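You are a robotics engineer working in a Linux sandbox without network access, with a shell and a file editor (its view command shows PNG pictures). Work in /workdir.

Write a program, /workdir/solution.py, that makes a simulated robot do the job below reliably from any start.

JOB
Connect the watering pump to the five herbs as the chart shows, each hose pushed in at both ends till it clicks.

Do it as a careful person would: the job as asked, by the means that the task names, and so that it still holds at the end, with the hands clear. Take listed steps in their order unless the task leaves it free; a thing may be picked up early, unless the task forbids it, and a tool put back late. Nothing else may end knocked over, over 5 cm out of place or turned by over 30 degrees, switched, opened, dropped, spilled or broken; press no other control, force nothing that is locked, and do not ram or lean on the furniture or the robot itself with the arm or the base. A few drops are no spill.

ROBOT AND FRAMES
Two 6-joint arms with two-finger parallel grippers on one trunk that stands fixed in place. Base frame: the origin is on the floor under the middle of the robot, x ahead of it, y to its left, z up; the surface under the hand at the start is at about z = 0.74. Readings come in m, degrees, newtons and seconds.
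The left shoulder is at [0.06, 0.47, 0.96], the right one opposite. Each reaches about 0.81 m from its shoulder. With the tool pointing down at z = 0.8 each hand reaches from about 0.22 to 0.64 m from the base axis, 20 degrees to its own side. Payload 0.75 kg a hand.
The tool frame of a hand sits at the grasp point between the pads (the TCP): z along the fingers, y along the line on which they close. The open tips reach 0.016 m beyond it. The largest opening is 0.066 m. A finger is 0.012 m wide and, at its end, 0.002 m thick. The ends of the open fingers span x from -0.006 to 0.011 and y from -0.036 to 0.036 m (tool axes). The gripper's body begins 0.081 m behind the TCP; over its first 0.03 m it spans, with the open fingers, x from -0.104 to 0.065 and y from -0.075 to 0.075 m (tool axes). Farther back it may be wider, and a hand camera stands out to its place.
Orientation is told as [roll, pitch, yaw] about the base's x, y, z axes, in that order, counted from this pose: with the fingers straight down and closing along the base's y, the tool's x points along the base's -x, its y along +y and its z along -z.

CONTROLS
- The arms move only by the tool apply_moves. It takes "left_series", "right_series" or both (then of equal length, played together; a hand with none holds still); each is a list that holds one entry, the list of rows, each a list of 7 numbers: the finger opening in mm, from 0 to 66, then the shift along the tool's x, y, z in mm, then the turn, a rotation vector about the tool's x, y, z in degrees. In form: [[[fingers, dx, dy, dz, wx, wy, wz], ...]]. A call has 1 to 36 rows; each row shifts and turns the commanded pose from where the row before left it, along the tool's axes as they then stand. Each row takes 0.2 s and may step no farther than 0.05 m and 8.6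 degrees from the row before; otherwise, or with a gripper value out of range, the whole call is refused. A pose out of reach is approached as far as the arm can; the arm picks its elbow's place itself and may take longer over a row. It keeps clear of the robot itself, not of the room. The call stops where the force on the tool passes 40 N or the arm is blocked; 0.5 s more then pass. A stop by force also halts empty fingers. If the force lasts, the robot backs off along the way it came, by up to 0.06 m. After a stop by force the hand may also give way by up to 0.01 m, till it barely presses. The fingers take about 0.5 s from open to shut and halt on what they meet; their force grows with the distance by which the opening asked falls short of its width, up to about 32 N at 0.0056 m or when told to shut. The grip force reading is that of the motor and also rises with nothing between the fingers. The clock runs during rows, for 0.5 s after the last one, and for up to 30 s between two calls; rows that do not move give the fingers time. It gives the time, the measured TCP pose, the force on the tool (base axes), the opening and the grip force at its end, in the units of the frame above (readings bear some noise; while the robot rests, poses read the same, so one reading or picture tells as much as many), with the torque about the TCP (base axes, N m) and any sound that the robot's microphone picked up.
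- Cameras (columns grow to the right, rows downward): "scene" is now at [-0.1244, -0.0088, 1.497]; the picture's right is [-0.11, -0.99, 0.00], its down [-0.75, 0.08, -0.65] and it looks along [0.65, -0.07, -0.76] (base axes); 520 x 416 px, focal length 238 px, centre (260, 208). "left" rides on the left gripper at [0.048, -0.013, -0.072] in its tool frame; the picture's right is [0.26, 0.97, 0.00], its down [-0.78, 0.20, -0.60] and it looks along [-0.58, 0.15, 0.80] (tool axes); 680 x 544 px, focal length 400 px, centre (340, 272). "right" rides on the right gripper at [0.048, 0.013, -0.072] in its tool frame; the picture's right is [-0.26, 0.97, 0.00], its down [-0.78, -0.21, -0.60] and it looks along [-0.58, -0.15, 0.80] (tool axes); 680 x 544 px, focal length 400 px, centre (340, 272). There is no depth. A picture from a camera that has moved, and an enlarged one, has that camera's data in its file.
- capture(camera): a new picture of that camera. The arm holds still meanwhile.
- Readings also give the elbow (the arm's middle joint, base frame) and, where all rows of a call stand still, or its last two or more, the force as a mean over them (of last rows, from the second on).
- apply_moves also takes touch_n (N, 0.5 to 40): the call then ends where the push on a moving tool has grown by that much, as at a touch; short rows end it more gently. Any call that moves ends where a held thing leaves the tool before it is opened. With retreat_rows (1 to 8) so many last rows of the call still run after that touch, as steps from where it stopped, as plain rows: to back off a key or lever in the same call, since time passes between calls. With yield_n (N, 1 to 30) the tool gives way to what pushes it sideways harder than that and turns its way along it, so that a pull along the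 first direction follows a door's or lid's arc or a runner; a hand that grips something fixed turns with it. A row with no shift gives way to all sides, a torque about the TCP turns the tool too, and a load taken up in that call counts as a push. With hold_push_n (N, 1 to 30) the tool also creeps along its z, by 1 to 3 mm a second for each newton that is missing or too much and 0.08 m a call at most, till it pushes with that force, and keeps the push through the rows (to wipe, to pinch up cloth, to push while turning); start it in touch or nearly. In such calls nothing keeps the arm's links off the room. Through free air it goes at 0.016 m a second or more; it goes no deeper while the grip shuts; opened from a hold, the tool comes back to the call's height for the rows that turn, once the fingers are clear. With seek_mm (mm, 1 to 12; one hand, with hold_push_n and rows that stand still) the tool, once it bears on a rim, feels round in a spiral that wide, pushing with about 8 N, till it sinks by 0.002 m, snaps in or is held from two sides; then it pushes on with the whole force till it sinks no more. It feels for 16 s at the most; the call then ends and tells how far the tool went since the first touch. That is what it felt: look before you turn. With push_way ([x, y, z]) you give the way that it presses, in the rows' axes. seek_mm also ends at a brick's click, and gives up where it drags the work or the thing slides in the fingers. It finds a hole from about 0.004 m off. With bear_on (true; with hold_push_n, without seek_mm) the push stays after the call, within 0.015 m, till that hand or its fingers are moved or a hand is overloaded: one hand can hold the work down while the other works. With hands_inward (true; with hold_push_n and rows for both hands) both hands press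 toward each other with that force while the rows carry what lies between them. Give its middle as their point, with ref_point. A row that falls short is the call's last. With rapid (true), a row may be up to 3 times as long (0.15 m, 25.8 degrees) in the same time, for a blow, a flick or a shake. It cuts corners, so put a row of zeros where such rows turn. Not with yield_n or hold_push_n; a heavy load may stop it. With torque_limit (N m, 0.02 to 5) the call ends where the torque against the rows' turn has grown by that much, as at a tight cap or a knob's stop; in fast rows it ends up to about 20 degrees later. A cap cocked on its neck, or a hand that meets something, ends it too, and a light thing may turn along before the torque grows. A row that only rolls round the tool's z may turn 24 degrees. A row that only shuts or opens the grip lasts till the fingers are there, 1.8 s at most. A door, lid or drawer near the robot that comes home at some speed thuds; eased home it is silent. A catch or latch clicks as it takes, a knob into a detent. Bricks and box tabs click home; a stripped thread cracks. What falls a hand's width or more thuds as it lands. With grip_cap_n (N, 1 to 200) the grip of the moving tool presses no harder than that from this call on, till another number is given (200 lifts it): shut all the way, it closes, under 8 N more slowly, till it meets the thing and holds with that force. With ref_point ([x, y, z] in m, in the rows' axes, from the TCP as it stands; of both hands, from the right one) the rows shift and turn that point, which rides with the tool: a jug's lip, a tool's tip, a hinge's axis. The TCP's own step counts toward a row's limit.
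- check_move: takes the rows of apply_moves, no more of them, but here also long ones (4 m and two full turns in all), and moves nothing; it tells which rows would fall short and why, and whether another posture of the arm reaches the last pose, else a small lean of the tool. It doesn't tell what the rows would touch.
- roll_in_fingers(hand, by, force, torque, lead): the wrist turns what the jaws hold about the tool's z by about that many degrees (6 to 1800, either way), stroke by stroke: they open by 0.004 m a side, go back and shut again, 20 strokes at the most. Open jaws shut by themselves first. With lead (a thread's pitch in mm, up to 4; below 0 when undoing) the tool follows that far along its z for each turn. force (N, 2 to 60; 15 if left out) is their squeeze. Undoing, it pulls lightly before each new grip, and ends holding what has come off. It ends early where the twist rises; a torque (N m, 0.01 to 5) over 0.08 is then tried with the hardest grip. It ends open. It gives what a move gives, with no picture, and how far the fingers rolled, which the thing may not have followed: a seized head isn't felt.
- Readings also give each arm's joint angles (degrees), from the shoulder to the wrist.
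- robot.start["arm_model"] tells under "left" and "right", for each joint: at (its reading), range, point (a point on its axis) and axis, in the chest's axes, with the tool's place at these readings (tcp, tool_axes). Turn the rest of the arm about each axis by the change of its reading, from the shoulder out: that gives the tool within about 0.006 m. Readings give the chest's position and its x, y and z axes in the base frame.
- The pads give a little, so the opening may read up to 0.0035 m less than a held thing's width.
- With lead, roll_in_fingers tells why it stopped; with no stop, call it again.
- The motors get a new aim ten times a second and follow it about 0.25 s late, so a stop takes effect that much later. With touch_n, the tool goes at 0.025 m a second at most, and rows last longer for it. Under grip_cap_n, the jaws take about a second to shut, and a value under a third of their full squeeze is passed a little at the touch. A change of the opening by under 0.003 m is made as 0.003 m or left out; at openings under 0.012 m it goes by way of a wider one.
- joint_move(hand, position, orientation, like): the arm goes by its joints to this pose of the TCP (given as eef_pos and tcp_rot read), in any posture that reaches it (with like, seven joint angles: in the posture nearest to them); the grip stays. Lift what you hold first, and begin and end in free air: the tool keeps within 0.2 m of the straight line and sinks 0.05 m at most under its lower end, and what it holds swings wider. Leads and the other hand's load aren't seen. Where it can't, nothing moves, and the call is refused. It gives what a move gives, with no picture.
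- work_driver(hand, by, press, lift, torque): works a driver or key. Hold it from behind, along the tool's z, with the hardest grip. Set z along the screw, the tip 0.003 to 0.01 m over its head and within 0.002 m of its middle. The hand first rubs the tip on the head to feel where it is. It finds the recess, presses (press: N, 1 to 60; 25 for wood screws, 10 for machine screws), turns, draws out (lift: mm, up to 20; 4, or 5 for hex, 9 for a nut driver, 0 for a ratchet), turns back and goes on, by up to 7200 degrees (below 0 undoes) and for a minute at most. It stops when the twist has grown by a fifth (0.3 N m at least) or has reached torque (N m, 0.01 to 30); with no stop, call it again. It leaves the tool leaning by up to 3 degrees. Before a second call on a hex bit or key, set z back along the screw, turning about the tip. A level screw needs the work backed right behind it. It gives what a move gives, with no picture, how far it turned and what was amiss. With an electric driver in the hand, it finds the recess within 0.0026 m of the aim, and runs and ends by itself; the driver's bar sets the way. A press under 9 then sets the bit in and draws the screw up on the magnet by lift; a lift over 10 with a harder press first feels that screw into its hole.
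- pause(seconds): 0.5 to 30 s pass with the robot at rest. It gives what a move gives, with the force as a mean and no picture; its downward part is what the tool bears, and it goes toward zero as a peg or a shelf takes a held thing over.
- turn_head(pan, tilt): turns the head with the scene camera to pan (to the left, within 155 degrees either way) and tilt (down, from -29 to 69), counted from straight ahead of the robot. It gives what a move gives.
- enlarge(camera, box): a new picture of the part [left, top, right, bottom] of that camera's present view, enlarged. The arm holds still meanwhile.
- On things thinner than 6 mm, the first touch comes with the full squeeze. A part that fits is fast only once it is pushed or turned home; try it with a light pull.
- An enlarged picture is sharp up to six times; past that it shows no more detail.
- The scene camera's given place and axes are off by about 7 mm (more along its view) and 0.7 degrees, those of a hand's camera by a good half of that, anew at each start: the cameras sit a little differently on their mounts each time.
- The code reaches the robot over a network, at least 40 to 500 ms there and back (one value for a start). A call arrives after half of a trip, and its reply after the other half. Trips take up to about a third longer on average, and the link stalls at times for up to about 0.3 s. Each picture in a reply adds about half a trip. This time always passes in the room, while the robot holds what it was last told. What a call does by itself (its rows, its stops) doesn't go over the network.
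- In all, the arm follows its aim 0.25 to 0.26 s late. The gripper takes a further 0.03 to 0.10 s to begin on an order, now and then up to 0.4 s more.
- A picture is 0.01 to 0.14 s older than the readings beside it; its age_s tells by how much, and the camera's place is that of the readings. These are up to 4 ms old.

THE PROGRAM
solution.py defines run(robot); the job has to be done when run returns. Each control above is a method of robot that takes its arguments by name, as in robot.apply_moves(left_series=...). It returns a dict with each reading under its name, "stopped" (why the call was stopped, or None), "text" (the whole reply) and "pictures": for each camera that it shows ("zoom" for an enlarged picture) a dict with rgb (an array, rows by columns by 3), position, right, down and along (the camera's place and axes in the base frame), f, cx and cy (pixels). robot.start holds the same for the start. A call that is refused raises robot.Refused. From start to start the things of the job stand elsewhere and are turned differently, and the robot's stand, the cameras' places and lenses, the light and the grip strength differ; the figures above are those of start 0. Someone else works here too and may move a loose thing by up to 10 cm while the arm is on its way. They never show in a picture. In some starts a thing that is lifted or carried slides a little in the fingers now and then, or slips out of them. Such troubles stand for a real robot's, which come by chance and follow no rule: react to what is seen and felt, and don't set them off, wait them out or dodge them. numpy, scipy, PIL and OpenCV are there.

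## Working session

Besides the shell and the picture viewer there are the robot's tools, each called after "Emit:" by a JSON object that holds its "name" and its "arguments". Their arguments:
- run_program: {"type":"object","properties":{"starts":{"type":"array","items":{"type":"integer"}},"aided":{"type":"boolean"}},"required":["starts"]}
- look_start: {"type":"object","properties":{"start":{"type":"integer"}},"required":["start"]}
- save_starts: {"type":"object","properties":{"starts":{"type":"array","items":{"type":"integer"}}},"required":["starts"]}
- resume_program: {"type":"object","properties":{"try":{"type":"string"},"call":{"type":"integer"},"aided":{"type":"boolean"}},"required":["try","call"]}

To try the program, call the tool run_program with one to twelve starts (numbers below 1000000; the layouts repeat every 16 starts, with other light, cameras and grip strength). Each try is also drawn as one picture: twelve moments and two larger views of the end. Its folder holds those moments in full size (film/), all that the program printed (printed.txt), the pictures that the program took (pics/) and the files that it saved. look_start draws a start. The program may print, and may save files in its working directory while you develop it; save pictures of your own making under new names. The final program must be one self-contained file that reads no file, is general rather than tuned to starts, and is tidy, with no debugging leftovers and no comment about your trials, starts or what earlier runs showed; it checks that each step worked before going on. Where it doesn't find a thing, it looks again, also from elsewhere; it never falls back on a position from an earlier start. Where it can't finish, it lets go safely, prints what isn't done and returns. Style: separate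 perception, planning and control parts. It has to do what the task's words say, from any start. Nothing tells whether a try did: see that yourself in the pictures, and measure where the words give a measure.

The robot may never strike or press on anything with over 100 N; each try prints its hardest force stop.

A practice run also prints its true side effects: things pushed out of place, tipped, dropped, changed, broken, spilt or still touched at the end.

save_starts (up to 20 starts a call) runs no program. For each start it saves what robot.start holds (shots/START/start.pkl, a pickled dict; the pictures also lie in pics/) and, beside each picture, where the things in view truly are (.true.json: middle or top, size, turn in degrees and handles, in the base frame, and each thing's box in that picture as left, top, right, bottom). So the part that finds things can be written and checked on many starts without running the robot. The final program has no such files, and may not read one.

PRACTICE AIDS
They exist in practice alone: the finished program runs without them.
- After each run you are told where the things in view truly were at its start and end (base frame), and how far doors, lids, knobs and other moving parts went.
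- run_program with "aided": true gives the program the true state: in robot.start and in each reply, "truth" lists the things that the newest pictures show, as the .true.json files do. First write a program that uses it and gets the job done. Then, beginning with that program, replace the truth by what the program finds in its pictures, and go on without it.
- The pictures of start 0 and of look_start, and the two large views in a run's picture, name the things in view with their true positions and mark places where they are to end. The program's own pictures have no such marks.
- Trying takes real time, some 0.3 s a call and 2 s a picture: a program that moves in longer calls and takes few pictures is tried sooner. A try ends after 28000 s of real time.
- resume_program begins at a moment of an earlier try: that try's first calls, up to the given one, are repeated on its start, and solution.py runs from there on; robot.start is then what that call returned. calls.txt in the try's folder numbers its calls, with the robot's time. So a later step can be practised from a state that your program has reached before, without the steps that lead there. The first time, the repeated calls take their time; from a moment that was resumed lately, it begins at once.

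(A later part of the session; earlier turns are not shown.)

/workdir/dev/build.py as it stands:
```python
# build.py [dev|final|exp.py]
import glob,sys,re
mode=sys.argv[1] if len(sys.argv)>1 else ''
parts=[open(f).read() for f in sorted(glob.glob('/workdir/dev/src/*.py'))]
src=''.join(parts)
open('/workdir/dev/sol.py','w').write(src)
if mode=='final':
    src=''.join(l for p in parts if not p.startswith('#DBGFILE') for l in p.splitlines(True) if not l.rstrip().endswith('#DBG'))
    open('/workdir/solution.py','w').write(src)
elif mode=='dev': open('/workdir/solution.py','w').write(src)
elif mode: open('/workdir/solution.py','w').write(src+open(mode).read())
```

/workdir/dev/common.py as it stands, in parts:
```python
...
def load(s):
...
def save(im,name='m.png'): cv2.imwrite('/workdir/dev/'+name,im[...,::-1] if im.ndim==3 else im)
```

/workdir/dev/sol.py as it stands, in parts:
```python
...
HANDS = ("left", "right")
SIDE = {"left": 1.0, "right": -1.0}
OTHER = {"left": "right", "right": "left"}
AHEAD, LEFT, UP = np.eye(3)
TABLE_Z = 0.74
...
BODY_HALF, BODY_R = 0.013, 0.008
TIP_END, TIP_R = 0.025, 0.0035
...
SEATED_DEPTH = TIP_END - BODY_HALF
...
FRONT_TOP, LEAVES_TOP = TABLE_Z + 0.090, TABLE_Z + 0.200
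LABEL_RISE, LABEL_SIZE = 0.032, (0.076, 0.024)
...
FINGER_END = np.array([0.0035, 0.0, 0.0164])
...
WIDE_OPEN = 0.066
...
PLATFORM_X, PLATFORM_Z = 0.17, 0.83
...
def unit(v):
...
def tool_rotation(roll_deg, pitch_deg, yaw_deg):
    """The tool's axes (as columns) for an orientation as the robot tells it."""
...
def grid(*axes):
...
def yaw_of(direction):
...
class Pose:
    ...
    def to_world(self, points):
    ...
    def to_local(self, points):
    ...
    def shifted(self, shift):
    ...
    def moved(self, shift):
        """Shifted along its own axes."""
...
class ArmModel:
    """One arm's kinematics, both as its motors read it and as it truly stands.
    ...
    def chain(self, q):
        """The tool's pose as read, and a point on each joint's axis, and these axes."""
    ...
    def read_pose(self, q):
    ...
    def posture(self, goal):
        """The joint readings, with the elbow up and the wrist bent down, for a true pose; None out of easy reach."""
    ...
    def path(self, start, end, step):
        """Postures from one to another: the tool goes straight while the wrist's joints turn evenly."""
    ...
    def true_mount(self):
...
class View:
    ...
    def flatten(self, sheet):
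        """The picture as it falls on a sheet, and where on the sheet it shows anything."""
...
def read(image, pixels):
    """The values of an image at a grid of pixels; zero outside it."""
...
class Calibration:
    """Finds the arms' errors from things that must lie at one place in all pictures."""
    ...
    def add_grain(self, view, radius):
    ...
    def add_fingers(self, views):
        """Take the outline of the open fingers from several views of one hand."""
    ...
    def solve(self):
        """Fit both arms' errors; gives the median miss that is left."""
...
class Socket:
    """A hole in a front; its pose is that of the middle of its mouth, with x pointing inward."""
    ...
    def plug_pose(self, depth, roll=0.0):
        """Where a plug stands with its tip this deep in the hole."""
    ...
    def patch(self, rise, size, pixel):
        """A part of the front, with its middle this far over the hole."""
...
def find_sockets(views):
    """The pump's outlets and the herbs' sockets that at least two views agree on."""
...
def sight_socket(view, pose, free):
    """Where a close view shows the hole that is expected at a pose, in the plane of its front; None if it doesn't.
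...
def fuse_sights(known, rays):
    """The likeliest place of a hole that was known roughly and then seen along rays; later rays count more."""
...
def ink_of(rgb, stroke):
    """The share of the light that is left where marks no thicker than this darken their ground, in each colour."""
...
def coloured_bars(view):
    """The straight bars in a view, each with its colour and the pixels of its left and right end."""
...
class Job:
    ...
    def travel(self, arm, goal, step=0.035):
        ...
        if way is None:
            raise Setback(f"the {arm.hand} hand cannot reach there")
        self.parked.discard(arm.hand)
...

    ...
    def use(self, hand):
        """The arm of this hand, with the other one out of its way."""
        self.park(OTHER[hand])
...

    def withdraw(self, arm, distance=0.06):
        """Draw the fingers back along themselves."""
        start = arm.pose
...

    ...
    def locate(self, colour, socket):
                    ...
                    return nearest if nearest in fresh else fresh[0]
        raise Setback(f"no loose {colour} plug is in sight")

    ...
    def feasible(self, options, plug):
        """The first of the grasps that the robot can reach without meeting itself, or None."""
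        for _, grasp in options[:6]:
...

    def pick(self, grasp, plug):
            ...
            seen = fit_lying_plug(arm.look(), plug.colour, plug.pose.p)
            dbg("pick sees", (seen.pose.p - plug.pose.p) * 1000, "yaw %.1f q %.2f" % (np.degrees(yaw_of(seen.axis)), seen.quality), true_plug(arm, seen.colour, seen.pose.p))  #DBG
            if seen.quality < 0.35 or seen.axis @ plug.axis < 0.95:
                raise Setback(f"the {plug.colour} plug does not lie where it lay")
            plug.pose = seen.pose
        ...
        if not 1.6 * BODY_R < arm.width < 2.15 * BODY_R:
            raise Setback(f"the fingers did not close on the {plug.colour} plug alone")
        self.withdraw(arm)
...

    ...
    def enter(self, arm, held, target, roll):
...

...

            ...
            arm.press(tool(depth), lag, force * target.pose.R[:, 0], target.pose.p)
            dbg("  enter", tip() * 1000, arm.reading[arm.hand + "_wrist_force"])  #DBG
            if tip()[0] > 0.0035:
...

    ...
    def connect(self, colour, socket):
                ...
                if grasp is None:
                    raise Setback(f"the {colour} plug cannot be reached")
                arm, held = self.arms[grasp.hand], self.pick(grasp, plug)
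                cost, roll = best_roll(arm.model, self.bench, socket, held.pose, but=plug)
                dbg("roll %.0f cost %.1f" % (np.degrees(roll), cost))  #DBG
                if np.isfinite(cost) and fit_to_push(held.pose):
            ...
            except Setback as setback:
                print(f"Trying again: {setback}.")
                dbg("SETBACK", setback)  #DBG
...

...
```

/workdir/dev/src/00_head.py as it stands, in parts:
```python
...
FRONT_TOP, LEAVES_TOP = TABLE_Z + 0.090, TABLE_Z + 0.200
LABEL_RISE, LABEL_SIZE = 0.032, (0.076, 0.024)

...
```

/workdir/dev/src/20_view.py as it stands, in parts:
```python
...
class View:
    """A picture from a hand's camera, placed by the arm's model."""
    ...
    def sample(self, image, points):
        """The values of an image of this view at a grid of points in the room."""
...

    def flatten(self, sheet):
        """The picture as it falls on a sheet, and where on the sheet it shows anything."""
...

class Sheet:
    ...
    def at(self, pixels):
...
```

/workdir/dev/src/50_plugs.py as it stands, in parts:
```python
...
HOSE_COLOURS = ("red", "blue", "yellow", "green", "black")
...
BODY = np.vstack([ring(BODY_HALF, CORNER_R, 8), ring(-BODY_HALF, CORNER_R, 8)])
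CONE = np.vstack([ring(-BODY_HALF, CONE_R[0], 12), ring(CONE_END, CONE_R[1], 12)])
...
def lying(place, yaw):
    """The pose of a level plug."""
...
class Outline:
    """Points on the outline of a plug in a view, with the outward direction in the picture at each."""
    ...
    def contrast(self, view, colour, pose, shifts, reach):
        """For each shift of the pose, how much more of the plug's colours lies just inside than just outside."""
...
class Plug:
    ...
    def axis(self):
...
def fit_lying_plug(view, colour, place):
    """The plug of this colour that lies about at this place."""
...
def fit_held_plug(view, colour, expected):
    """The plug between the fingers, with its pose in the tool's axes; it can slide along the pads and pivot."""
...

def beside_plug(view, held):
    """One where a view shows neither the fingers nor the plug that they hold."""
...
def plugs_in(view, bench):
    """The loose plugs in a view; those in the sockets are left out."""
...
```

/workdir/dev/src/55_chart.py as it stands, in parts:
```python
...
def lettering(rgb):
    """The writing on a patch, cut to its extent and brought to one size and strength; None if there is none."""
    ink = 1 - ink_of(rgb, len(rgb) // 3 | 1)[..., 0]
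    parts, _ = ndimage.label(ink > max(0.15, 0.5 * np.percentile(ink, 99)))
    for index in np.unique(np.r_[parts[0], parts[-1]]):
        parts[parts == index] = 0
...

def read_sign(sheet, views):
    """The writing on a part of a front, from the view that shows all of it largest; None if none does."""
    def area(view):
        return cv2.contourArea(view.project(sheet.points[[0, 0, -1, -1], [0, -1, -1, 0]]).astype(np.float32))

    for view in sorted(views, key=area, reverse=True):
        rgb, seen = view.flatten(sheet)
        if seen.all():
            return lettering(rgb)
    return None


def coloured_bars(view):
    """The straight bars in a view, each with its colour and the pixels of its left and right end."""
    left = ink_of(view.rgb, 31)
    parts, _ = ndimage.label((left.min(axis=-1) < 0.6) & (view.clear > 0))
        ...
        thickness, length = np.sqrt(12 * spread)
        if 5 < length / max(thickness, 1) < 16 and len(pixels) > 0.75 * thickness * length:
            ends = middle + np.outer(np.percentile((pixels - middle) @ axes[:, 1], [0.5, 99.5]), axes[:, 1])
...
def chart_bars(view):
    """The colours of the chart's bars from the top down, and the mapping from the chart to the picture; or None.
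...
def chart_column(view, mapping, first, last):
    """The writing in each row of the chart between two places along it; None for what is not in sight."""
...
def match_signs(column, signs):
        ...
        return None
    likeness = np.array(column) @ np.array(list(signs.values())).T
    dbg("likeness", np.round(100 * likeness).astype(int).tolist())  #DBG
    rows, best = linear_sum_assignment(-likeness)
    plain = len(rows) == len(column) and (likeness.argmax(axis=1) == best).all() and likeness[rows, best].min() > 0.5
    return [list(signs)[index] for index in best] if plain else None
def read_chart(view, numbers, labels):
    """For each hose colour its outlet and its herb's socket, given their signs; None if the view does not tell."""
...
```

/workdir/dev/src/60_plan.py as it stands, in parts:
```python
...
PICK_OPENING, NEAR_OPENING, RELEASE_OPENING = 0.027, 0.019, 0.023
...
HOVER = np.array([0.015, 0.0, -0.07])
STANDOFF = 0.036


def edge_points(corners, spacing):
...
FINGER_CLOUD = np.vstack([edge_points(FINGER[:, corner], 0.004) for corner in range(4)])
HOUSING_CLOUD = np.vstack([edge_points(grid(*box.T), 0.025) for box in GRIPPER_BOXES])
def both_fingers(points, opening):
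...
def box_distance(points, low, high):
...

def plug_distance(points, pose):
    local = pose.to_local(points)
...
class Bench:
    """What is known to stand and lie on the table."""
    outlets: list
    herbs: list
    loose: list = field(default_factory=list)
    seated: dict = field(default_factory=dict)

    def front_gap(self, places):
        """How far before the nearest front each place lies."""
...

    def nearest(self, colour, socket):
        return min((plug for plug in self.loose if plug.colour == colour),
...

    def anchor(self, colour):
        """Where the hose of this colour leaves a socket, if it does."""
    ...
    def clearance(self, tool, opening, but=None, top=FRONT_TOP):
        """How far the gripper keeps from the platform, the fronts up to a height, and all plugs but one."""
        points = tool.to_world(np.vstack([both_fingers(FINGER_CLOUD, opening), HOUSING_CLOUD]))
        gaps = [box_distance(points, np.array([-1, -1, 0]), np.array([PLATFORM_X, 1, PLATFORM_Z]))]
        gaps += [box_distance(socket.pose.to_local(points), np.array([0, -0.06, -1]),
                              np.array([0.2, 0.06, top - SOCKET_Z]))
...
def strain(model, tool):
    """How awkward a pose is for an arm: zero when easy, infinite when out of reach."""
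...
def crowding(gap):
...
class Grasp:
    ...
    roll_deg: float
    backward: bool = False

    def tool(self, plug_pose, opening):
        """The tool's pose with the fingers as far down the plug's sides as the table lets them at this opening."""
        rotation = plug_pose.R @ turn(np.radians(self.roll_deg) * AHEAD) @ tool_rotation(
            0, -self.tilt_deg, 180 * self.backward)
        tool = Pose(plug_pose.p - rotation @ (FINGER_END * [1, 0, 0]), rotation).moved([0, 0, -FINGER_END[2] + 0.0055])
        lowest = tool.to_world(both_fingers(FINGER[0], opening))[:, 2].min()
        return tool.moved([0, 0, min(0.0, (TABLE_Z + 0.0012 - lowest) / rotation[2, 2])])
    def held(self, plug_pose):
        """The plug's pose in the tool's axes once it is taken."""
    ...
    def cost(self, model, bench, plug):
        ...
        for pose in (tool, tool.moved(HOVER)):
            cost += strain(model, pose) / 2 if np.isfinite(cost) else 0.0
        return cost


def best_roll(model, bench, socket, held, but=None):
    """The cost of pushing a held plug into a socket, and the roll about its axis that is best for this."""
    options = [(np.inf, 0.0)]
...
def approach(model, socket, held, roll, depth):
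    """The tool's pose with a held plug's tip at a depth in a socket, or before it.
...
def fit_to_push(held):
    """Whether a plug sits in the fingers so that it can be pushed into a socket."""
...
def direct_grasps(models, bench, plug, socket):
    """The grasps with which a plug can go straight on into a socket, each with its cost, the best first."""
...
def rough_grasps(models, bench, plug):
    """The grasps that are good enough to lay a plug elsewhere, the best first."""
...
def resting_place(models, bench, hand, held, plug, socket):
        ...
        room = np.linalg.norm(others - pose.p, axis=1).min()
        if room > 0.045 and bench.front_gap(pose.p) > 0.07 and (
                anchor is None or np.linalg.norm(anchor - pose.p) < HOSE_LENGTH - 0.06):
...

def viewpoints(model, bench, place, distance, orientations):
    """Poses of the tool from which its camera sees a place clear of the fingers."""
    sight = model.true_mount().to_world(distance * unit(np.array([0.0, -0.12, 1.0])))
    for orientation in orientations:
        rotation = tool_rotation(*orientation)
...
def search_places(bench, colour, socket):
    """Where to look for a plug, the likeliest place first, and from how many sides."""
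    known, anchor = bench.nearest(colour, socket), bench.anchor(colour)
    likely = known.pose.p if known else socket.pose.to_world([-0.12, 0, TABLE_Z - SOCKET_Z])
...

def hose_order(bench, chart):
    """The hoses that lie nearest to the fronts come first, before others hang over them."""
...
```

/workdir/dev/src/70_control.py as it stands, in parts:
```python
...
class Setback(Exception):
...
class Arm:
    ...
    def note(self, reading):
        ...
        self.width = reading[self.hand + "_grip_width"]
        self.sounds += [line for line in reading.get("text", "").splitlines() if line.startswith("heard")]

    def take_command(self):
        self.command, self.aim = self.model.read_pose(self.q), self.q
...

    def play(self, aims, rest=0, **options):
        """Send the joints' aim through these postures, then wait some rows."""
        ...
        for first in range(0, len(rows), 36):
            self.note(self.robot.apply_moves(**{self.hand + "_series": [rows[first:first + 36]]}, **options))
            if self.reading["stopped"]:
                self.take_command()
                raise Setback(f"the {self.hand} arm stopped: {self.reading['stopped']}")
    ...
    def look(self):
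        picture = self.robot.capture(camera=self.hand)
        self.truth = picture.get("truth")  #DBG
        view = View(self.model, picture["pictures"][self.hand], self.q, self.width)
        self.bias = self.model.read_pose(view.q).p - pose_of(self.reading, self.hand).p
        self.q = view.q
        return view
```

```bash
cd /workdir/dev; cat > t24.py <<'EOF'
from common import *
exec(open('t23.py').read().split('for s in')[0])
ims=[]
for s in (0,4,5,8):
    d=pickle.load(open(f'/workdir/runs/021_start{s}/chart.pkl','rb'))
    v=FV(d['zoom']); left=ink_of(v.rgb,31); im=(255*np.clip(left,0,1)).astype(np.uint8).copy()
    b=coloured_bars(v); print([x[0] for x in b])
    for c,e in b: cv2.line(im,tuple(e[0].astype(int)),tuple(e[1].astype(int)),(255,0,255),1)
    ims.append(im)
save(np.vstack([np.hstack(ims[:2]),np.hstack(ims[2:])]))
EOF
python t24.py
```

```text
['red', 'green', 'black']
['blue', 'yellow', 'blue', 'black']
['black', 'red', 'blue', 'black', 'black', 'black']
['black', 'blue', 'yellow', 'black', 'blue', 'black', 'black', 'black']
```

View /workdir/dev/m.png

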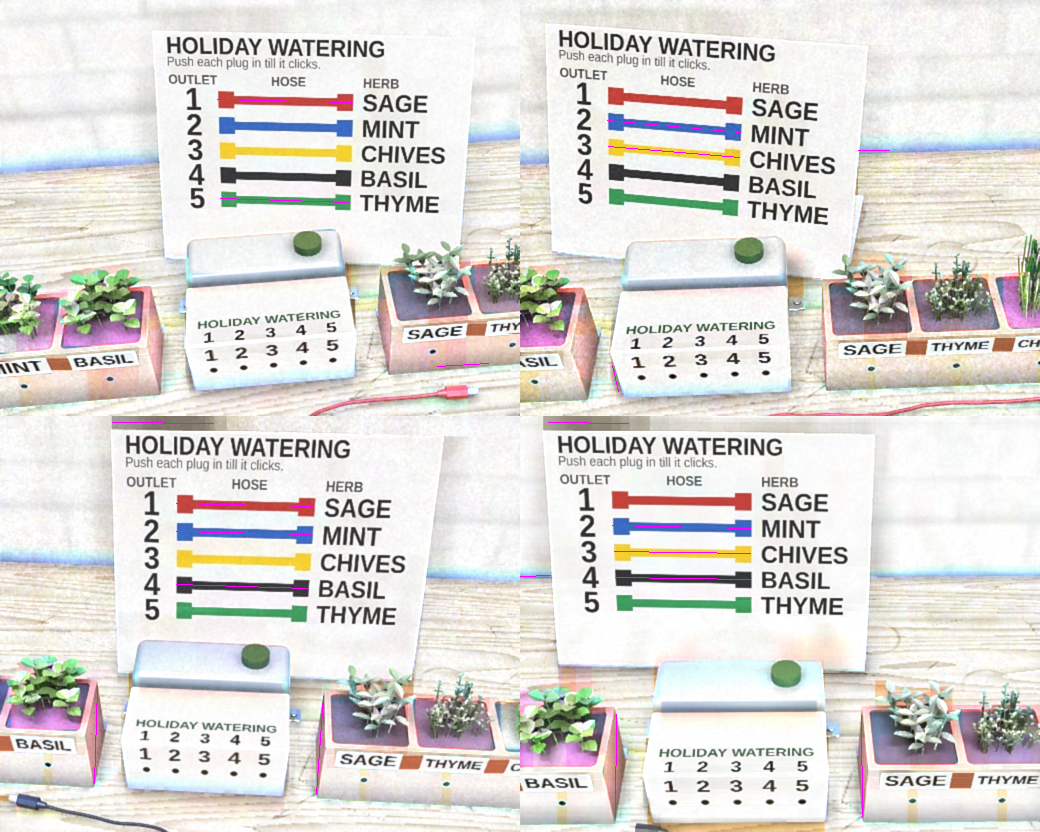

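```bash
cd /workdir/dev; sed -i 's/len(pixels) > 0.75 \* thickness \* length/len(pixels) > 0.6 * thickness * length/' src/55_chart.py; python build.py; cat > t24.py <<'EOF'
from common import *
exec(open('t23.py').read().split('for s in')[0])
ims=[]
def show(x): return np.zeros((20,64),np.uint8) if x is None else np.clip(128-2000*x.reshape(20,64),0,255).astype(np.uint8)
for s in (0,4,5,8):
    D,models,V=load(s)
    o,h=find_sockets(V)
    nums={k:read_sign(k.patch(0.026,(0.026,0.028),0.0005),V) for k in o}
    labs={k:read_sign(k.patch(LABEL_RISE,(0.078,0.026),0.0005),V) for k in h}
    d=pickle.load(open(f'/workdir/runs/021_start{s}/chart.pkl','rb'))
    v=FV(d['zoom']); c,m=chart_bars(v)
    ims.append(np.hstack([show(x) for x in list(nums.values())+list(labs.values())]))
    ims.append(np.hstack([show(x) for x in chart_column(v,m,-0.36,-0.06)+chart_column(v,m,1.03,1.8)]))
    read_chart(v,nums,labs)
save(cv2.resize(np.vstack(ims),None,fx=2,fy=2))
EOF
python t24.py
```

```text
    likeness [[98, 32, 10, -13, -9], [27, 98, 57, -7, -1], [7, 62, 98, 15, 42], [-11, -8, 9, 98, -7], [-5, 6, 49, -4, 94]]
    likeness [[-2, 51, 97, -9, 0], [99, 6, 0, 0, -22], [3, 0, 8, 14, 10], [3, 96, 50, -6, -6], [-4, -8, -5, 94, -4]]
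    likeness [[95, 25, 5, -9, -8], [26, 96, 58, -5, -8], [7, 59, 97, 8, 41], [-10, -13, 3, 98, -13], [-9, 2, 48, -1, 90]]
    likeness [[-4, 43, 96, -2, 7], [96, 14, 2, -5, 4], [4, -4, 7, 17, 93], [2, 96, 52, -5, -3], [-5, -5, -3, 98, 12]]
    likeness [[99, 34, 4, -2, -8], [27, 97, 49, -8, -8], [5, 56, 98, 5, 45], [-4, -6, 12, 98, -14], [-4, 3, 53, -3, 92]]
    likeness [[-1, 49, 96, -3, 8], [99, 7, 0, -4, 10], [3, 1, 6, 14, 96], [6, 98, 51, -2, 1], [-5, -8, -7, 95, 11]]
    likeness [[99, 31, 6, -12, -5], [31, 94, 59, -6, 3], [9, 63, 97, 15, 47], [-6, -8, -2, 98, -10], [-6, 7, 48, -1, 97]]
    likeness [[-2, 50, 96, -9, -2], [99, 8, 3, -1, -3], [2, 0, 7, 14, 5], [6, 98, 51, -8, -14], [-7, -4, -4, 93, -1]]
```

View /workdir/dev/m.png

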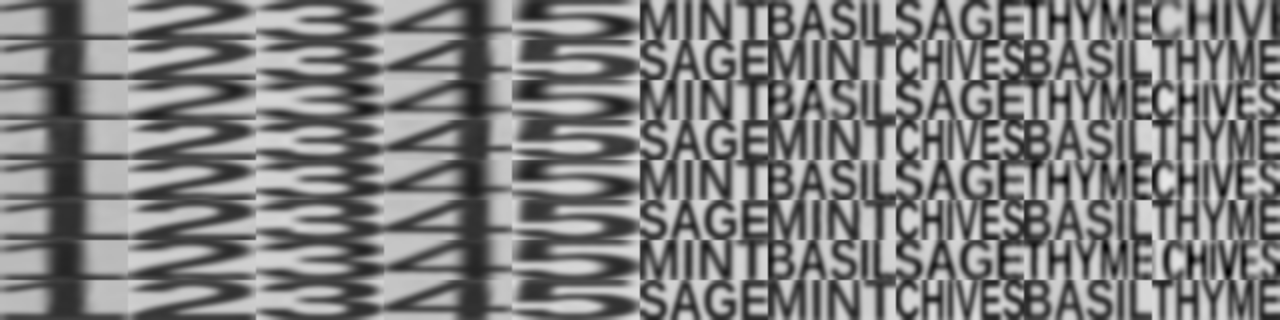

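```bash
cd /workdir/dev; python - <<'EOF'
p='src/55_chart.py'; s=open(p).read()
s=s.replace("np.unique(np.r_[parts[0], parts[-1]])","np.unique(np.r_[parts[0], parts[-1], parts[:, 0], parts[:, -1]])")
s=s.replace("ink > max(0.15, 0.5 * np.percentile(ink, 99))","ink > max(0.12, 0.45 * np.percentile(ink, 99))")
a=s.index("def read_sign"); b=s.index("def coloured_bars")
s=s[:a]+'''def read_sign(sheet, views):
    """The writing on a part of a front, as each view gives it that shows all of it."""
    found = [lettering(rgb) for rgb, seen in (view.flatten(sheet) for view in views) if seen.all()]
    return [writing for writing in found if writing is not None]


def read_numbers(outlets, views):
    return {socket: read_sign(socket.patch(NUMBER_RISE, NUMBER_SIZE, 0.0005), views) for socket in outlets}


def read_labels(herbs, views):
    return {socket: read_sign(socket.patch(LABEL_RISE, LABEL_SIZE, 0.0005), views) for socket in herbs}


'''+s[b:]
s=s.replace("likeness = np.array(column) @ np.array(list(signs.values())).T","likeness = np.array([[max((writing @ seen for seen in sign), default=0.0) for sign in signs.values()]\n                         for writing in column])")
s=s.replace("likeness[rows, best].min() > 0.5","likeness[rows, best].min() > 0.65")
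open(p,'w').write(s)
p='src/00_head.py'; s=open(p).read()
s=s.replace("LABEL_RISE, LABEL_SIZE = 0.032, (0.076, 0.024)","LABEL_RISE, LABEL_SIZE = 0.032, (0.080, 0.026)\nNUMBER_RISE, NUMBER_SIZE = 0.026, (0.026, 0.028)")
open(p,'w').write(s)
EOF
grep -n LABEL_SIZE src/*; python build.py; cat > t24.py <<'EOF'
from common import *
exec(open('t23.py').read().split('for s in')[0])
d=pickle.load(open(f'/workdir/runs/021_start5/chart.pkl','rb'))
v=FV(d['zoom']); c,m=chart_bars(v)
A=np.array(chart_column(v,m,-0.36,-0.06)); B=np.array(chart_column(v,m,1.03,1.8))[[1,3,0,4,2]]
for s in range(16):
    D,models,V=load(s)
    o,h=find_sockets(V)
    nums=read_numbers(o,V); labs=read_labels(h,V)
    print(s,[int(100*max([x@a for x in L],default=0)) for L,a in zip(nums.values(),A)],[[int(100*x@a) for x in L] for L,a in zip(labs.values(),B)])
EOF
python t24.py
```

```text
src/00_head.py:38:LABEL_RISE, LABEL_SIZE = 0.032, (0.080, 0.026)
src/55_chart.py:36:    return {socket: read_sign(socket.patch(LABEL_RISE, LABEL_SIZE, 0.0005), views) for socket in herbs}
0 [99, 97, 98, 98, 95] [[98], [98, 96, 95], [97, 95, 92], [95], [90, 90, 92]]
1 [99, 98, 98, 97, 97] [[99, 99], [95, 96, 97], [97, 98, 98, 97], [98, 96], [96, 96, -4]]
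2 [98, 97, 97, 98, 98] [[95, 95, 98], [97], [96, 97, 97], [98, 96], [98, 94, 12]]
3 [98, 97, 98, 95, 96] [[], [97, 98, 92], [96, 97, 89], [94, 91], [10, 88]]
4 [97, 94, 97, 96, 96] [[98, 91, 95, 94], [96], [97, 97, 96], [97, 95], [96, 95]]
5 [99, 98, 98, 97, 97] [[98, 99, 99], [97, 94], [96, 98, 95, 95], [97, 96, 94], [94, 95, 94]]
6 [99, 98, 98, 96, 97] [[98, 99], [95, 96], [96, 95, 94], [97, 97, 92], [93, 93]]
7 [99, 97, 98, 97, 97] [[99, 98], [96, 97, 95], [97], [94, 93, 95], []]
8 [99, 99, 97, 98, 96] [[98], [96], [93, 94, 97], [97], [90]]
9 [98, 96, 98, 96, 92] [[99, 98], [97, 97, 94], [96, 86], [91], [10, 85]]
10 [98, 96, 98, 97, 92] [[96], [97, 32], [97, 93], [94], [-7, 92]]
11 [99, 96, 98, 97, 98] [[97, 98, 98], [97], [97, 97, 95, 96], [98, 96], [98, 95, 14]]
12 [98, 96, 96, 95, 92] [[99, 96], [98, 97, 94], [97, 88], [89, 93], [88, 89]]
13 [98, 97, 98, 97, 97] [[99, 98], [93, 98, 94], [96], [96, 96, 96], [94, 93]]
14 [97, 97, 98, 97, 98] [[98, 96], [95], [96, 96, 99, 98], [97, 97], [96, 95, 96]]
15 [98, 96, 98, 97, 97] [[97, 94], [97, 95, 31], [98, 97], [96, 98], [98, 94, 94]]
```

```bash
cd /workdir/dev; cp -r src src_bak1; python - <<'EOF'
p='src/60_plan.py'; s=open(p).read()
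s=s.replace('''STANDOFF = 0.036
''','''STANDOFF = 0.036
SELF_MARGIN = 0.007
''')
s=s.replace('''def plug_distance(points, pose):''','''def gripper_points(tool, opening):
    return tool.to_world(np.vstack([both_fingers(FINGER_CLOUD, opening), HOUSING_CLOUD]))


def platform_distance(points):
    return box_distance(points, np.array([-1, -1, 0]), np.array([PLATFORM_X, 1, PLATFORM_Z]))


def plug_distance(points, pose):''')
s=s.replace('''    herbs: list
    loose''','''    herbs: list
    chart: dict = field(default_factory=dict)
    loose''')
a=s.index("    def nearest(self, colour, socket):"); b=s.index("    def anchor(self")
s=s[:a]+'''    def plug_for(self, colour, socket):
        """The loose plug for a socket; of two, the left one goes to the left socket."""
        side = np.sign(sum(socket.pose.p[1] - end.pose.p[1] for end in self.chart[colour]))
        return max((plug for plug in self.loose if plug.colour == colour),
                   key=lambda plug: side * plug.pose.p[1], default=None)

    def open_ends(self):
        """The colours and sockets that the chart asks for and that are not joined yet."""
        return [(colour, socket) for colour, ends in self.chart.items() for socket in ends if socket not in self.seated]

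'''+s[b:]
s=s.replace('''        points = tool.to_world(np.vstack([both_fingers(FINGER_CLOUD, opening), HOUSING_CLOUD]))
        gaps = [box_distance(points, np.array([-1, -1, 0]), np.array([PLATFORM_X, 1, PLATFORM_Z]))]
''','''        points = gripper_points(tool, opening)
        gaps = [platform_distance(points)]
''')
s=s.replace('''    backward: bool = False

''','''    backward: bool = False
    along: float = 0.0
    depth: float = 0.0055

''')
s=s.replace('''        tool = Pose(plug_pose.p - rotation @ (FINGER_END * [1, 0, 0]), rotation).moved([0, 0, -FINGER_END[2] + 0.0055])
''','''        tool = Pose(plug_pose.to_world(self.along * AHEAD), rotation).moved([0, 0, self.depth] - FINGER_END)
''')
s=s.replace('''            cost += strain(model, pose) / 2 if np.isfinite(cost) else 0.0
        return cost
''','''            cost += strain(model, pose) / 2 if np.isfinite(cost) else 0.0
        if np.isfinite(cost):
            as_read = model.read_pose(model.posture(tool))
            cost += crowding(platform_distance(gripper_points(as_read, PICK_OPENING)) - SELF_MARGIN)
        return cost
''')
s=s.replace("if room > 0.045 and bench.front_gap(pose.p) > 0.07 and (","if room > 0.045 and bench.front_gap(pose.p) > (0.11 if bench.seated else 0.07) and (")
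s=s.replace('''def viewpoints(model, bench, place, distance, orientations):
    """Poses of the tool from which its camera sees a place clear of the fingers."""
    sight = model.true_mount().to_world(distance * unit(np.array([0.0, -0.12, 1.0])))
''','''def viewpoints(model, bench, place, distance, row, orientations):
    """Poses of the tool from which its camera sees a place clear of the fingers, at this slope from its axis."""
    sight = model.true_mount().to_world(distance * unit(np.array([0.0, row, 1.0])))
''')
s=s.replace("known, anchor = bench.nearest(colour, socket), bench.anchor(colour)","known, anchor = bench.plug_for(colour, socket), bench.anchor(colour)")
a=s.index("def hose_order")
s=s[:a]+'''def next_ends(bench):
    """The open ends in a good order.

    The hoses that lie nearest to the fronts come first, before others hang over them;
    and of each hose first the end that drags its other plug less.
    """
    def rank(end):
        colour, socket = end
        plugs = [plug for plug in bench.loose if plug.colour == colour]
        others = [plug for plug in plugs if plug is not bench.plug_for(colour, socket)]
        return (min([bench.front_gap(plug.pose.p) for plug in plugs] + [1.0]), colour,
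                sum(np.linalg.norm(plug.pose.p - socket.pose.p) for plug in others))

    return sorted(bench.open_ends(), key=rank)
'''
open(p,'w').write(s)

p='src/70_control.py'; s=open(p).read()
s=s.replace('''            self.note(self.robot.apply_moves(**{self.hand + "_series": [rows[first:first + 36]]}, **options))
            if self.reading["stopped"]:
''','''            self.note(self.robot.apply_moves(**{self.hand + "_series": [rows[first:first + 36]]}))
            if self.reading["stopped"]:
                dbg("STOP", self.reading["text"][:400])  #DBG
''').replace("def play(self, aims, rest=0, **options):","def play(self, aims, rest=0):")
s=s.replace('''        self.sounds += [line for line in reading.get("text", "").splitlines() if line.startswith("heard")]
''','''        self.sounds += [line for line in reading.get("text", "").splitlines() if line.startswith("heard")]
        [dbg("SOUND", reading["time"], line) for line in reading.get("text", "").splitlines() if line.startswith("heard")]  #DBG
''')
s=s.replace('''    def take_command(self):''','''    def heard(self, sound):
        """Whether this was among the sounds since the last time of asking."""
        sounds, self.sounds = self.sounds, []
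        return any(sound in line for line in sounds)

    def take_command(self):''')
open(p,'w').write(s)

p='src/50_plugs.py'; s=open(p).read()
s=s.replace('''def beside_plug(view, held):''','''def depth_in_socket(view, colour, socket):
    """How deep a view shows the tip of a plug of this colour in a socket; None if it shows no such plug there."""
    pose = socket.plug_pose(SEATED_DEPTH)
    offsets = grid(np.arange(-0.012, 0.0041, 0.0005), np.arange(-0.003, 0.0031, 0.001), [0])
    outline = Outline(view, pose)
    shown = outline.points[:, 0] < BODY_HALF - 0.001
    outline.points, outline.normals, outline.on_tip = outline.points[shown], outline.normals[shown], outline.on_tip[shown]
    scores = outline.contrast(view, colour, pose, offsets @ pose.R.T, 0.001)
    dbg("  in socket", colour, offsets[scores.argmax()] * 1000, "q %.2f" % scores.max())  #DBG
    return SEATED_DEPTH + offsets[scores.argmax(), 0] if scores.max() > 0.3 else None


def beside_plug(view, held):''')
open(p,'w').write(s)

p='src/20_view.py'; s=open(p).read()
s=s.replace('''    def flatten(self, sheet):''','''    def shows(self, points):
        return bool(self.sample(self.clear, points[None]).all())

    def flatten(self, sheet):''')
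open(p,'w').write(s)
EOF
cat > src/80_job.py <<'EOF'


# ================================================================ the job

# Places and orientations of the left hand; the right hand takes their mirror images.
PARKED = ((0.30, 0.42, 1.02), (0, 0, 0))
SURVEY = (((0.30, 0.10, 0.98), (0, 0, -15)), ((0.28, 0.05, 0.90), (-10, -20, 10)), ((0.28, 0.22, 0.90), (15, -20, -20)),
          ((0.30, 0.25, 0.90), (0, -10, 90)), ((0.30, 0.15, 0.95), (0, 10, 50)), ((0.36, 0.12, 0.98), (0, 30, 0)),
          ((0.36, 0.38, 0.98), (0, 30, 0)), ((0.30, 0.36, 0.98), (0, 0, 0)))
REACHING_OUT = ((0.36, 0.12, 0.92), (0, -20, 0))

# Ways to look at a place: the distance, the slope from the camera's axis, and the hand's orientations to choose from.
AT_TABLE = (0.26, -0.12, ((0, 20, 0), (0, 10, 40), (0, 10, -40), (0, 0, 0), (0, 0, 80), (0, 0, -80), (0, -15, 0)))
AT_FRONT = (0.24, -0.25, ((0, -15, 0), (0, -15, 25), (0, -15, -25), (0, -30, 0), (0, 0, 0)))
AT_CHART = (0.52, -0.35, ((0, -42, 0), (0, -32, 0), (0, -42, 15), (0, -42, -15), (0, -25, 0)))

APPROACH_GAPS, LOOKING_GAPS = (STANDOFF, 0.025, 0.016, 0.010, 0.006, 0.003), (STANDOFF, 0.016)
ENTRY_OFFSETS_MM = ((0, 0), (0, 0), (0, 1.2), (0, -1.2), (1.4, 0), (-1.4, 0))
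PUSH_FORCES = (5, 11, 16, 20, 23, 26, 29)
ATTEMPTS, ROUNDS, TIME_LIMIT = 6, 3, 6000


def mirrored(hand, place, orientation):
    side = SIDE[hand]
    return Pose(np.multiply(place, [1, side, 1]), tool_rotation(*np.multiply(orientation, [side, 1, side])))


class Job:
    def __init__(self, robot):
        self.models = {hand: ArmModel(robot.start, hand) for hand in HANDS}
        self.arms = {hand: Arm(robot, self.models[hand]) for hand in HANDS}
        self.bench = Bench([], [])
        self.parked, self.visited = set(), set()
        self.held = None

    @property
    def time(self):
        return max(arm.reading["time"] for arm in self.arms.values())

    # ------------------------------------------------------------ moving about

    def travel(self, arm, goal, step=0.035):
        way = route(arm.model, self.bench, arm.q, goal, arm.width, step)
        if way is None:
            raise Setback(f"the {arm.hand} hand cannot reach there")
        self.parked.discard(arm.hand)
        arm.follow(way)

    def park(self, hand):
        if hand not in self.parked:
            self.travel(self.arms[hand], mirrored(hand, *PARKED))
            self.parked.add(hand)

    def use(self, hand):
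        """The arm of this hand, with the other one out of its way."""
        self.park(OTHER[hand])
        return self.arms[hand]

    def withdraw(self, arm):
        """Draw the fingers back along themselves."""
        start = arm.pose
        arm.glide(start.moved([0, 0, -0.012]))
        arm.glide(start.moved([0, 0, -0.07]), step=0.015)

    # ------------------------------------------------------------ looking

    def views_of(self, place, way, count=1):
        """Look at a place from so many sides, one after the other."""
        hands = HANDS if place[1] > 0 else HANDS[::-1]
        tools = ((hand, tool) for hand in hands for tool in viewpoints(self.models[hand], self.bench, place, *way))
        for hand, tool in itertools.islice(tools, count):
            arm = self.use(hand)
            arm.opening = WIDE_OPEN
            self.travel(arm, tool)
            yield arm.look()

    def survey(self):
        """Look all over the table, calibrate the arms and find the sockets and plugs; gives the views."""
        calibration, views = Calibration(self.models), []
        for shift in ((0, 0, 0), (0, 0.07, 0.02), (0.02, -0.04, 0.04)):
            fresh = []
            for hand in HANDS:
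                arm, own = self.use(hand), []
                for place, orientation in SURVEY:
                    self.travel(arm, mirrored(hand, np.add(place, shift), orientation))
                    own.append(arm.look())
                self.travel(arm, mirrored(hand, *REACHING_OUT))
                arm.measure_slack()
                calibration.add_fingers(own)
                fresh += own
            for view in fresh:
                calibration.add_grain(view, 0.06)
            views += fresh
            miss = calibration.solve()
            self.bench = Bench(*find_sockets(views))
            dbg("calibration %.2f" % (miss * 1000), "sockets", len(self.bench.outlets), len(self.bench.herbs))  #DBG
            if miss < 0.0012 and len(self.bench.outlets) == len(self.bench.herbs) == len(HOSE_COLOURS):
                for view in views:
                    self.bench.note(plugs_in(view, self.bench))
                return views
        raise Setback("the pump and the five herbs are not in sight")

    def study_chart(self, views):
        """Read the chart, and the signs over the sockets that it refers to."""
        bench = self.bench
        for count, side in enumerate((0.0, -0.12, 0.12, -0.25, 0.25)):
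            signs = {**read_numbers(bench.outlets, views), **read_labels(bench.herbs, views)}
            for socket, sign in signs.items():
                if len(sign) <= count // 2:
                    views += self.views_of(socket.pose.p + LABEL_RISE * UP, AT_FRONT, count // 2 + 1)
            numbers, labels = read_numbers(bench.outlets, views), read_labels(bench.herbs, views)
            for view in self.views_of(bench.outlets[2].pose.to_world([0.3, side, 0.1]), AT_CHART, 1 + (count == 0)):
                keep("chart", view)  #DBG
                bench.chart = read_chart(view, numbers, labels) or {}
                if bench.chart:
                    dbg("chart", {c: (bench.outlets.index(a), bench.herbs.index(b)) for c, (a, b) in bench.chart.items()})  #DBG
                    return
        raise Setback("the chart cannot be read")

    def locate(self, colour, socket):
        """Look for the loose plug that is to go into a socket."""
        for count, (place, sides) in enumerate(search_places(self.bench, colour, socket)):
            for view in self.views_of(place, AT_TABLE, sides):
                seen = plugs_in(view, self.bench)
                self.bench.note(seen)
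                keep("locate", view, colour=colour)  #DBG
                dbg("locate", colour, place * 1000, [(p.colour[:3], *(p.pose.p[:2] * 1000).astype(int).tolist(), round(p.quality, 2)) for p in seen])  #DBG
                wanted = self.bench.plug_for(colour, socket)
                fresh = [plug for plug in self.bench.loose if plug.colour == colour and plug in seen]
                if wanted in fresh or (fresh and count > 4):
                    return wanted if wanted in fresh else fresh[0]
        raise Setback(f"no loose {colour} plug is in sight")

    def depth_in(self, colour, socket, views):
        """How deep a plug of this colour sits in a socket, or None; looks anew unless earlier views show it home."""
        around = socket.plug_pose(SEATED_DEPTH).to_world(np.vstack([BODY, CONE]))
        depths = []
        for view in itertools.chain(views[-1:], self.views_of(around.mean(axis=0), AT_FRONT, 3)):
            views.append(view)
            keep("socket", view, colour=colour, socket=socket.pose)  #DBG
            depth = depth_in_socket(view, colour, socket) if view.shows(around) else None
            if depth is not None:
                depths.append(depth)
                if depth > SEATED_DEPTH - 0.002:
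                    break
        return max(depths, default=None)

    def check_hold(self, arm):
        """Look how the plug now sits in the fingers; gives the view."""
        view = arm.look()
        seen = fit_held_plug(view, self.held.colour, self.held.pose)
        keep("held", view, colour=seen.colour, held=seen.pose)  #DBG
        dbg("held", held_text(seen.pose), "q %.2f" % seen.quality, "w", arm.width, true_plug(view, seen.colour, (view.tool @ seen.pose).p))  #DBG
        if arm.width < 1.4 * BODY_R or seen.quality < 0.1:
            raise Setback(f"the {seen.colour} plug is not between the fingers")
        self.held = seen
        return view

    # ------------------------------------------------------------ handling plugs

    def feasible(self, options, plug):
        """The first of the grasps that the robot can reach without meeting itself, or None."""
        for _, grasp in options[:8]:
            arm, tool = self.use(grasp.hand), grasp.tool(plug.pose, PICK_OPENING)
            if abs(arm.width - PICK_OPENING) > 0.003:
                arm.grip(PICK_OPENING)
            above, down = arm.model.posture(tool.moved(HOVER)), arm.model.posture(tool)
            if arm.can_follow(arm.model.path(arm.q, above, 0.1)[-30:] + [down]):
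                return grasp
        return None

    def grab(self, grasp, plug):
        """Close the fingers on a plug; gives the arm."""
        arm = self.use(grasp.hand)
        arm.opening = PICK_OPENING
        self.travel(arm, grasp.tool(plug.pose, PICK_OPENING).moved(HOVER))
        for back in (0.024, 0.009):
            view = arm.look()
            seen = fit_lying_plug(view, plug.colour, plug.pose.p)
            keep("hover", view, colour=plug.colour, plug=plug.pose)  #DBG
            dbg("pick sees", (seen.pose.p - plug.pose.p) * 1000, "yaw %.1f q %.2f" % (np.degrees(yaw_of(seen.axis)), seen.quality), true_plug(view, seen.colour, seen.pose.p))  #DBG
            if seen.quality < 0.35 or seen.axis @ plug.axis < 0.95:
                raise Setback(f"the {plug.colour} plug does not lie where it lay")
            plug.pose = seen.pose
            arm.glide(grasp.tool(plug.pose, PICK_OPENING).moved([0, 0, -back]), step=0.015)
        arm.glide(grasp.tool(plug.pose, PICK_OPENING).moved([0, 0, -0.003]))
        arm.settle(grasp.tool(plug.pose, PICK_OPENING), within=0.0015, rounds=2)
        dbg("down", arm.pose.to_local(grasp.tool(plug.pose, PICK_OPENING).p) * 1000)  #DBG
        if grasp.roll_deg:
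            arm.grip(NEAR_OPENING)
            arm.glide(grasp.tool(plug.pose, 2 * BODY_R))
        arm.grip(0.0)
        place = arm.pose.to_local(plug.pose.p) * [1, 0, 1]
        dbg("grip", arm.width, held_text(Pose(place, grasp.held(plug.pose).R)))  #DBG
        if not 1.6 * BODY_R < arm.width < 2.02 * BODY_R:
            keep("badgrip", arm.look(), colour=plug.colour)  #DBG
            raise Setback(f"the fingers did not close on the {plug.colour} plug alone")
        self.held = Plug(plug.colour, Pose(place, grasp.held(plug.pose).R), 1.0)
        return arm

    def release(self, arm, opening):
        self.held = None
        arm.grip(opening)
        self.withdraw(arm)

    def lay_down(self, arm, socket):
        """Lay the held plug where it is easy to take on to its socket, or else straight below."""
        colour, pose = self.held.colour, arm.pose @ self.held.pose
        plug = Plug(colour, lying([*pose.p[:2], TABLE_Z + BODY_R], yaw_of(pose.R[:, 0])), 1.0)
        tool = resting_place(self.models, self.bench, arm.hand, self.held.pose, plug, socket)
        if tool is None:
            tool = arm.pose.shifted(plug.pose.p + 0.004 * UP - pose.p)
        self.travel(arm, tool.shifted(0.06 * UP), step=0.025)
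        arm.glide(tool.shifted(0.006 * UP), step=0.012)
        arm.glide(tool)
        pose = arm.pose @ self.held.pose
        self.bench.note([Plug(colour, lying([*pose.p[:2], TABLE_Z + BODY_R], yaw_of(pose.R[:, 0])), 1.0)])
        dbg("laid", pose.p * 1000)  #DBG
        self.release(arm, PICK_OPENING)

    def tip(self, arm, socket):
        """Where the held plug's tip is, in the axes of a socket."""
        return socket.pose.to_local((arm.pose @ self.held.pose).to_world(TIP_END * AHEAD))

    def line_up(self, arm, socket, roll, offset, rays):
        """Bring the held plug's tip just before a socket; gives the socket as aimed at."""
        middle = fuse_sights(socket.pose.p, rays)
        for gap in APPROACH_GAPS + (0.002, 0.002):
            target = Socket(Pose(middle, socket.pose.R).moved(offset))
            arm.glide(approach(arm.model, target, self.held.pose, roll, -gap), step=0.012)
            dbg("  glide", self.tip(arm, target) * 1000)  #DBG
            if gap in LOOKING_GAPS:
                view = self.check_hold(arm)
                if not fit_to_push(self.held.pose):
                    raise Setback(f"the {self.held.colour} plug has shifted in the fingers")
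                sight = sight_socket(view, Pose(middle, socket.pose.R), beside_plug(view, self.held.pose))
                if sight is not None:
                    rays.append((view.camera.p, unit(sight - view.camera.p)))
                    middle = fuse_sights(socket.pose.p, rays)
                dbg("sight", None if sight is None else socket.pose.to_local(sight) * 1000, "fused", socket.pose.to_local(middle) * 1000)  #DBG
            if gap <= APPROACH_GAPS[-1] and np.linalg.norm(self.tip(arm, target)[1:]) < 0.0011:
                break
        return target

    def enter(self, arm, target, roll):
        """Feed the plug's tip into the hole; tells whether it went in rather than met the rim."""
        for depth, force in ((0.001, 0), (0.003, 3), (0.005, 7)):
            arm.press(approach(arm.model, target, self.held.pose, roll, depth), force * target.pose.R[:, 0], target.pose.p)
            tip = self.tip(arm, target)
            dbg("  enter", tip * 1000, arm.reading[arm.hand + "_wrist_force"])  #DBG
            if np.linalg.norm(tip[1:]) > 0.003:
                return False
        return tip[0] > 0.0025

    def push_home(self, arm, target):
        """Push harder and harder till the plug clicks, and let go; tells whether it clicked."""
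        inward = target.pose.R[:, 0]
        home = arm.pose.shifted((SEATED_DEPTH - self.tip(arm, target)[0]) * inward)
        arm.heard("")
        clicked = False
        for force in PUSH_FORCES:
            arm.press(home, force * inward, target.pose.p)
            dbg("  push", force, self.tip(arm, target) * 1000, arm.reading[arm.hand + "_wrist_force"])  #DBG
            clicked = arm.heard("snap")
            if clicked:
                break
        arm.relax()
        dbg("  relaxed", self.tip(arm, target) * 1000, arm.reading[arm.hand + "_wrist_force"])  #DBG
        self.release(arm, RELEASE_OPENING)
        return clicked and not arm.heard("pop")

    def insert(self, arm, socket, roll):
        """Carry the held plug to a socket and push it in; tells whether it clicked."""
        self.travel(arm, approach(arm.model, socket, self.held.pose, roll, -STANDOFF).shifted(0.045 * UP), step=0.025)
        self.visited.add(socket)
        rays = []
        for offset in ENTRY_OFFSETS_MM:
            target = self.line_up(arm, socket, roll, np.r_[0, offset] / 1000, rays)
            if self.enter(arm, target, roll):
                return self.push_home(arm, target)
            dbg("RIM")  #DBG
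            arm.relax()
            arm.glide(arm.pose.shifted(-0.012 * socket.pose.R[:, 0]))
        raise Setback(f"the {self.held.colour} plug does not go in")

    def push_again(self, colour, socket, depth):
        """Take hold of a plug that hangs in its socket and push it home; tells whether it clicked."""
        plug = Plug(colour, socket.plug_pose(depth), 1.0)
        grasp = self.feasible(direct_grasps(self.models, self.bench, plug, socket), plug)
        if grasp is None:
            raise Setback(f"the {colour} plug in the socket cannot be reached")
        arm = self.grab(grasp, plug)
        self.check_hold(arm)
        return self.push_home(arm, socket)

    def fetch(self, colour, socket, attempt):
        """Take a loose plug to its socket, or else to a better place; tells whether it clicked home."""
        plug = self.locate(colour, socket)
        grasp = (self.feasible(direct_grasps(self.models, self.bench, plug, socket), plug)
                 or self.feasible(rough_grasps(self.models, self.bench, plug), plug))
        dbg("PLAN", colour, socket.pose.p * 1000, plug.pose.p * 1000, grasp, "t", self.time)  #DBG
        if grasp is None:
            raise Setback(f"the {colour} plug cannot be reached")
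        grasp.along, grasp.depth = ((0, 0.0055), (0, 0.0055), (-0.005, 0.003), (0.003, 0.003))[attempt % 4]
        arm = self.grab(grasp, plug)
        self.bench.loose.remove(plug)
        self.withdraw(arm)
        self.check_hold(arm)
        cost, roll = best_roll(arm.model, self.bench, socket, self.held.pose)
        dbg("roll %.0f cost %.1f" % (np.degrees(roll), cost))  #DBG
        if np.isfinite(cost) and fit_to_push(self.held.pose):
            return self.insert(arm, socket, roll)
        self.lay_down(arm, socket)
        return False

    def recover(self, socket):
        """Bring the hands back to free air, empty."""
        for arm in [self.arms[hand] for hand in HANDS if hand not in self.parked] * 2:
            try:
                arm.relax()
                if self.held and arm.width > BODY_R:
                    back = max(0.0, 0.07 - self.bench.front_gap(arm.pose.p))
                    arm.glide(arm.pose.shifted(-back * socket.pose.R[:, 0]), step=0.01)
                    self.lay_down(arm, socket)
                elif arm.pose.p[2] < FRONT_TOP or not arm.opening:
                    if self.held:
                        pose = arm.pose @ self.held.pose
                        self.bench.note([Plug(self.held.colour, lying([*pose.p[:2], TABLE_Z + BODY_R], 0.0), 0.0)])
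                    self.release(arm, PICK_OPENING)
                return
            except Setback as setback:
                print(f"While backing away: {setback}.")

    def connect(self, colour, socket):
        """Try to get a plug of this colour home in a socket."""
        for attempt in range(ATTEMPTS):
            if socket in self.bench.seated or self.time > TIME_LIMIT:
                return
            try:
                depth = self.depth_in(colour, socket, []) if socket in self.visited else None
                self.visited.discard(socket)
                if self.fetch(colour, socket, attempt) if depth is None else self.push_again(colour, socket, depth):
                    self.bench.seated[socket] = colour
                    dbg("DONE", colour, "t", self.time)  #DBG
            except Setback as setback:
                print(f"Trying again: {setback}.")
                dbg("SETBACK", setback)  #DBG
                self.recover(socket)

    def inspect(self):
        """Look whether the plugs that clicked are all still home."""
        views = []
        for socket in sorted(self.bench.seated, key=lambda socket: -socket.pose.p[1]):
            depth = self.depth_in(self.bench.seated[socket], socket, views)
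            if depth is None or depth < SEATED_DEPTH - 0.003:
                print(f"The {self.bench.seated.pop(socket)} plug has come out of its socket.")
                self.visited.add(socket)

    def run(self):
        self.study_chart(self.survey())
        for _ in range(ROUNDS):
            for colour, socket in next_ends(self.bench):
                self.connect(colour, socket)
            self.inspect()
            if not self.bench.open_ends():
                break
        for hand in HANDS:
            self.park(hand)
        dbg("END", self.time, len(self.bench.open_ends()))  #DBG


def run(robot):
    Job(robot).run()
EOF
cat > src/99_dbg.py <<'EOF'
#DBGFILE


import pickle
np.set_printoptions(precision=1, suppress=True, linewidth=200)
LOG = []
KEPT = [0]


def dbg(*a):
    if not LOG:
        LOG.append(open("out.txt", "w"))
    print(*a, file=LOG[0], flush=True)


def held_text(pose):
    a = pose.R[:, 0]
    return "x %.1f z %.1f tilt %.1f" % (pose.p[0] * 1000, pose.p[2] * 1000, np.degrees(np.arctan2(a[2], -a[0])))


def true_plug(view, colour, near):
    L = [t for t in getattr(view, "truth", None) or [] if t["name"] == colour + " plug"]
    tag = " #%d" % KEPT[0]
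    if not L:
        return tag
    t = min(L, key=lambda t: np.linalg.norm(np.array(t["centre"]) - near))
    return "| truth-est %s tilt %s" % ((np.array(t["centre"]) - near) * 1000, t.get("tilt")) + tag


def keep(kind, view, **more):
    KEPT[0] += 1
    more = {k: (v.p, v.R) if isinstance(v, Pose) else v for k, v in more.items()}
    with open("views.pkl", "ab") as f:
        pickle.dump(dict(n=KEPT[0], kind=kind, hand=view.model.hand, q=view.q, f=view.f, centre=view.centre, error=view.model.error,
                         rgb=cv2.imencode(".jpg", view.rgb, [cv2.IMWRITE_JPEG_QUALITY, 98, cv2.IMWRITE_JPEG_SAMPLING_FACTOR, cv2.IMWRITE_JPEG_SAMPLING_FACTOR_444])[1],
                         width=view.opening, truth=getattr(view, "truth", None), **more), f)
EOF
python - <<'EOF'
p='/workdir/dev/src/70_control.py'; s=open(p).read()
s=s.replace('''        self.truth = picture.get("truth")  #DBG
        view = View(self.model, picture["pictures"][self.hand], self.q, self.width)
''','''        view = View(self.model, picture["pictures"][self.hand], self.q, self.width)
        view.truth = picture.get("truth")  #DBG
''')
open(p,'w').write(s)
EOF
python build.py dev; cat t12.py; df -h /workdir | tail -1; du -sh /workdir/runs
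```

```text
from common import *
L=pickle.load(open('layouts.pkl','rb'))
CH=dict(red=(0,2),blue=(1,0),yellow=(2,4),black=(3,1),green=(4,3))
for s in map(int,sys.argv[1:] or range(16)):
    D,models,V=load(s); o,h=find_sockets(V); t=time.time()
    B=Bench(o,h,[Plug(c,lying(p,y),1) for c,p,y in L[s][1]]); out=[]
    for c,(i,j) in CH.items():
        ps=sorted([p for p in B.loose if p.colour==c],key=lambda p:-p.pose.p[1]); ss=sorted([o[i],h[j]],key=lambda k:-k.pose.p[1])
        for p,k in zip(ps,ss):
            d=direct_grasps(models,B,p,k)
            if d: g=d[0][1]; out.append('%s:%s%d/%d(%.0f)'%(c[:3],g.hand[0],g.tilt_deg,g.roll_deg,d[0][0]))
            else:
                r=rough_grasps(models,B,p)
                if not r: out.append(c[:3]+':NONE'); continue
                g=r[0][1]; t0=resting_place(models,B,g.hand,g.held(p.pose),p,k)
                out.append('%s:*%s%d/%d%s(%.0f)%s->%s'%(c[:3],g.hand[0],g.tilt_deg,g.roll_deg,'b'*g.backward,r[0][0],(p.pose.p[:2]*1000).astype(int),None if t0 is None else ((t0@g.held(p.pose)).p[:2]*1000).astype(int)))
    print(s,'%.0fs'%(time.time()-t),*out)
/dev/vda        252G  2.6G   79G   4% /
1.1G	/workdir/runs
```

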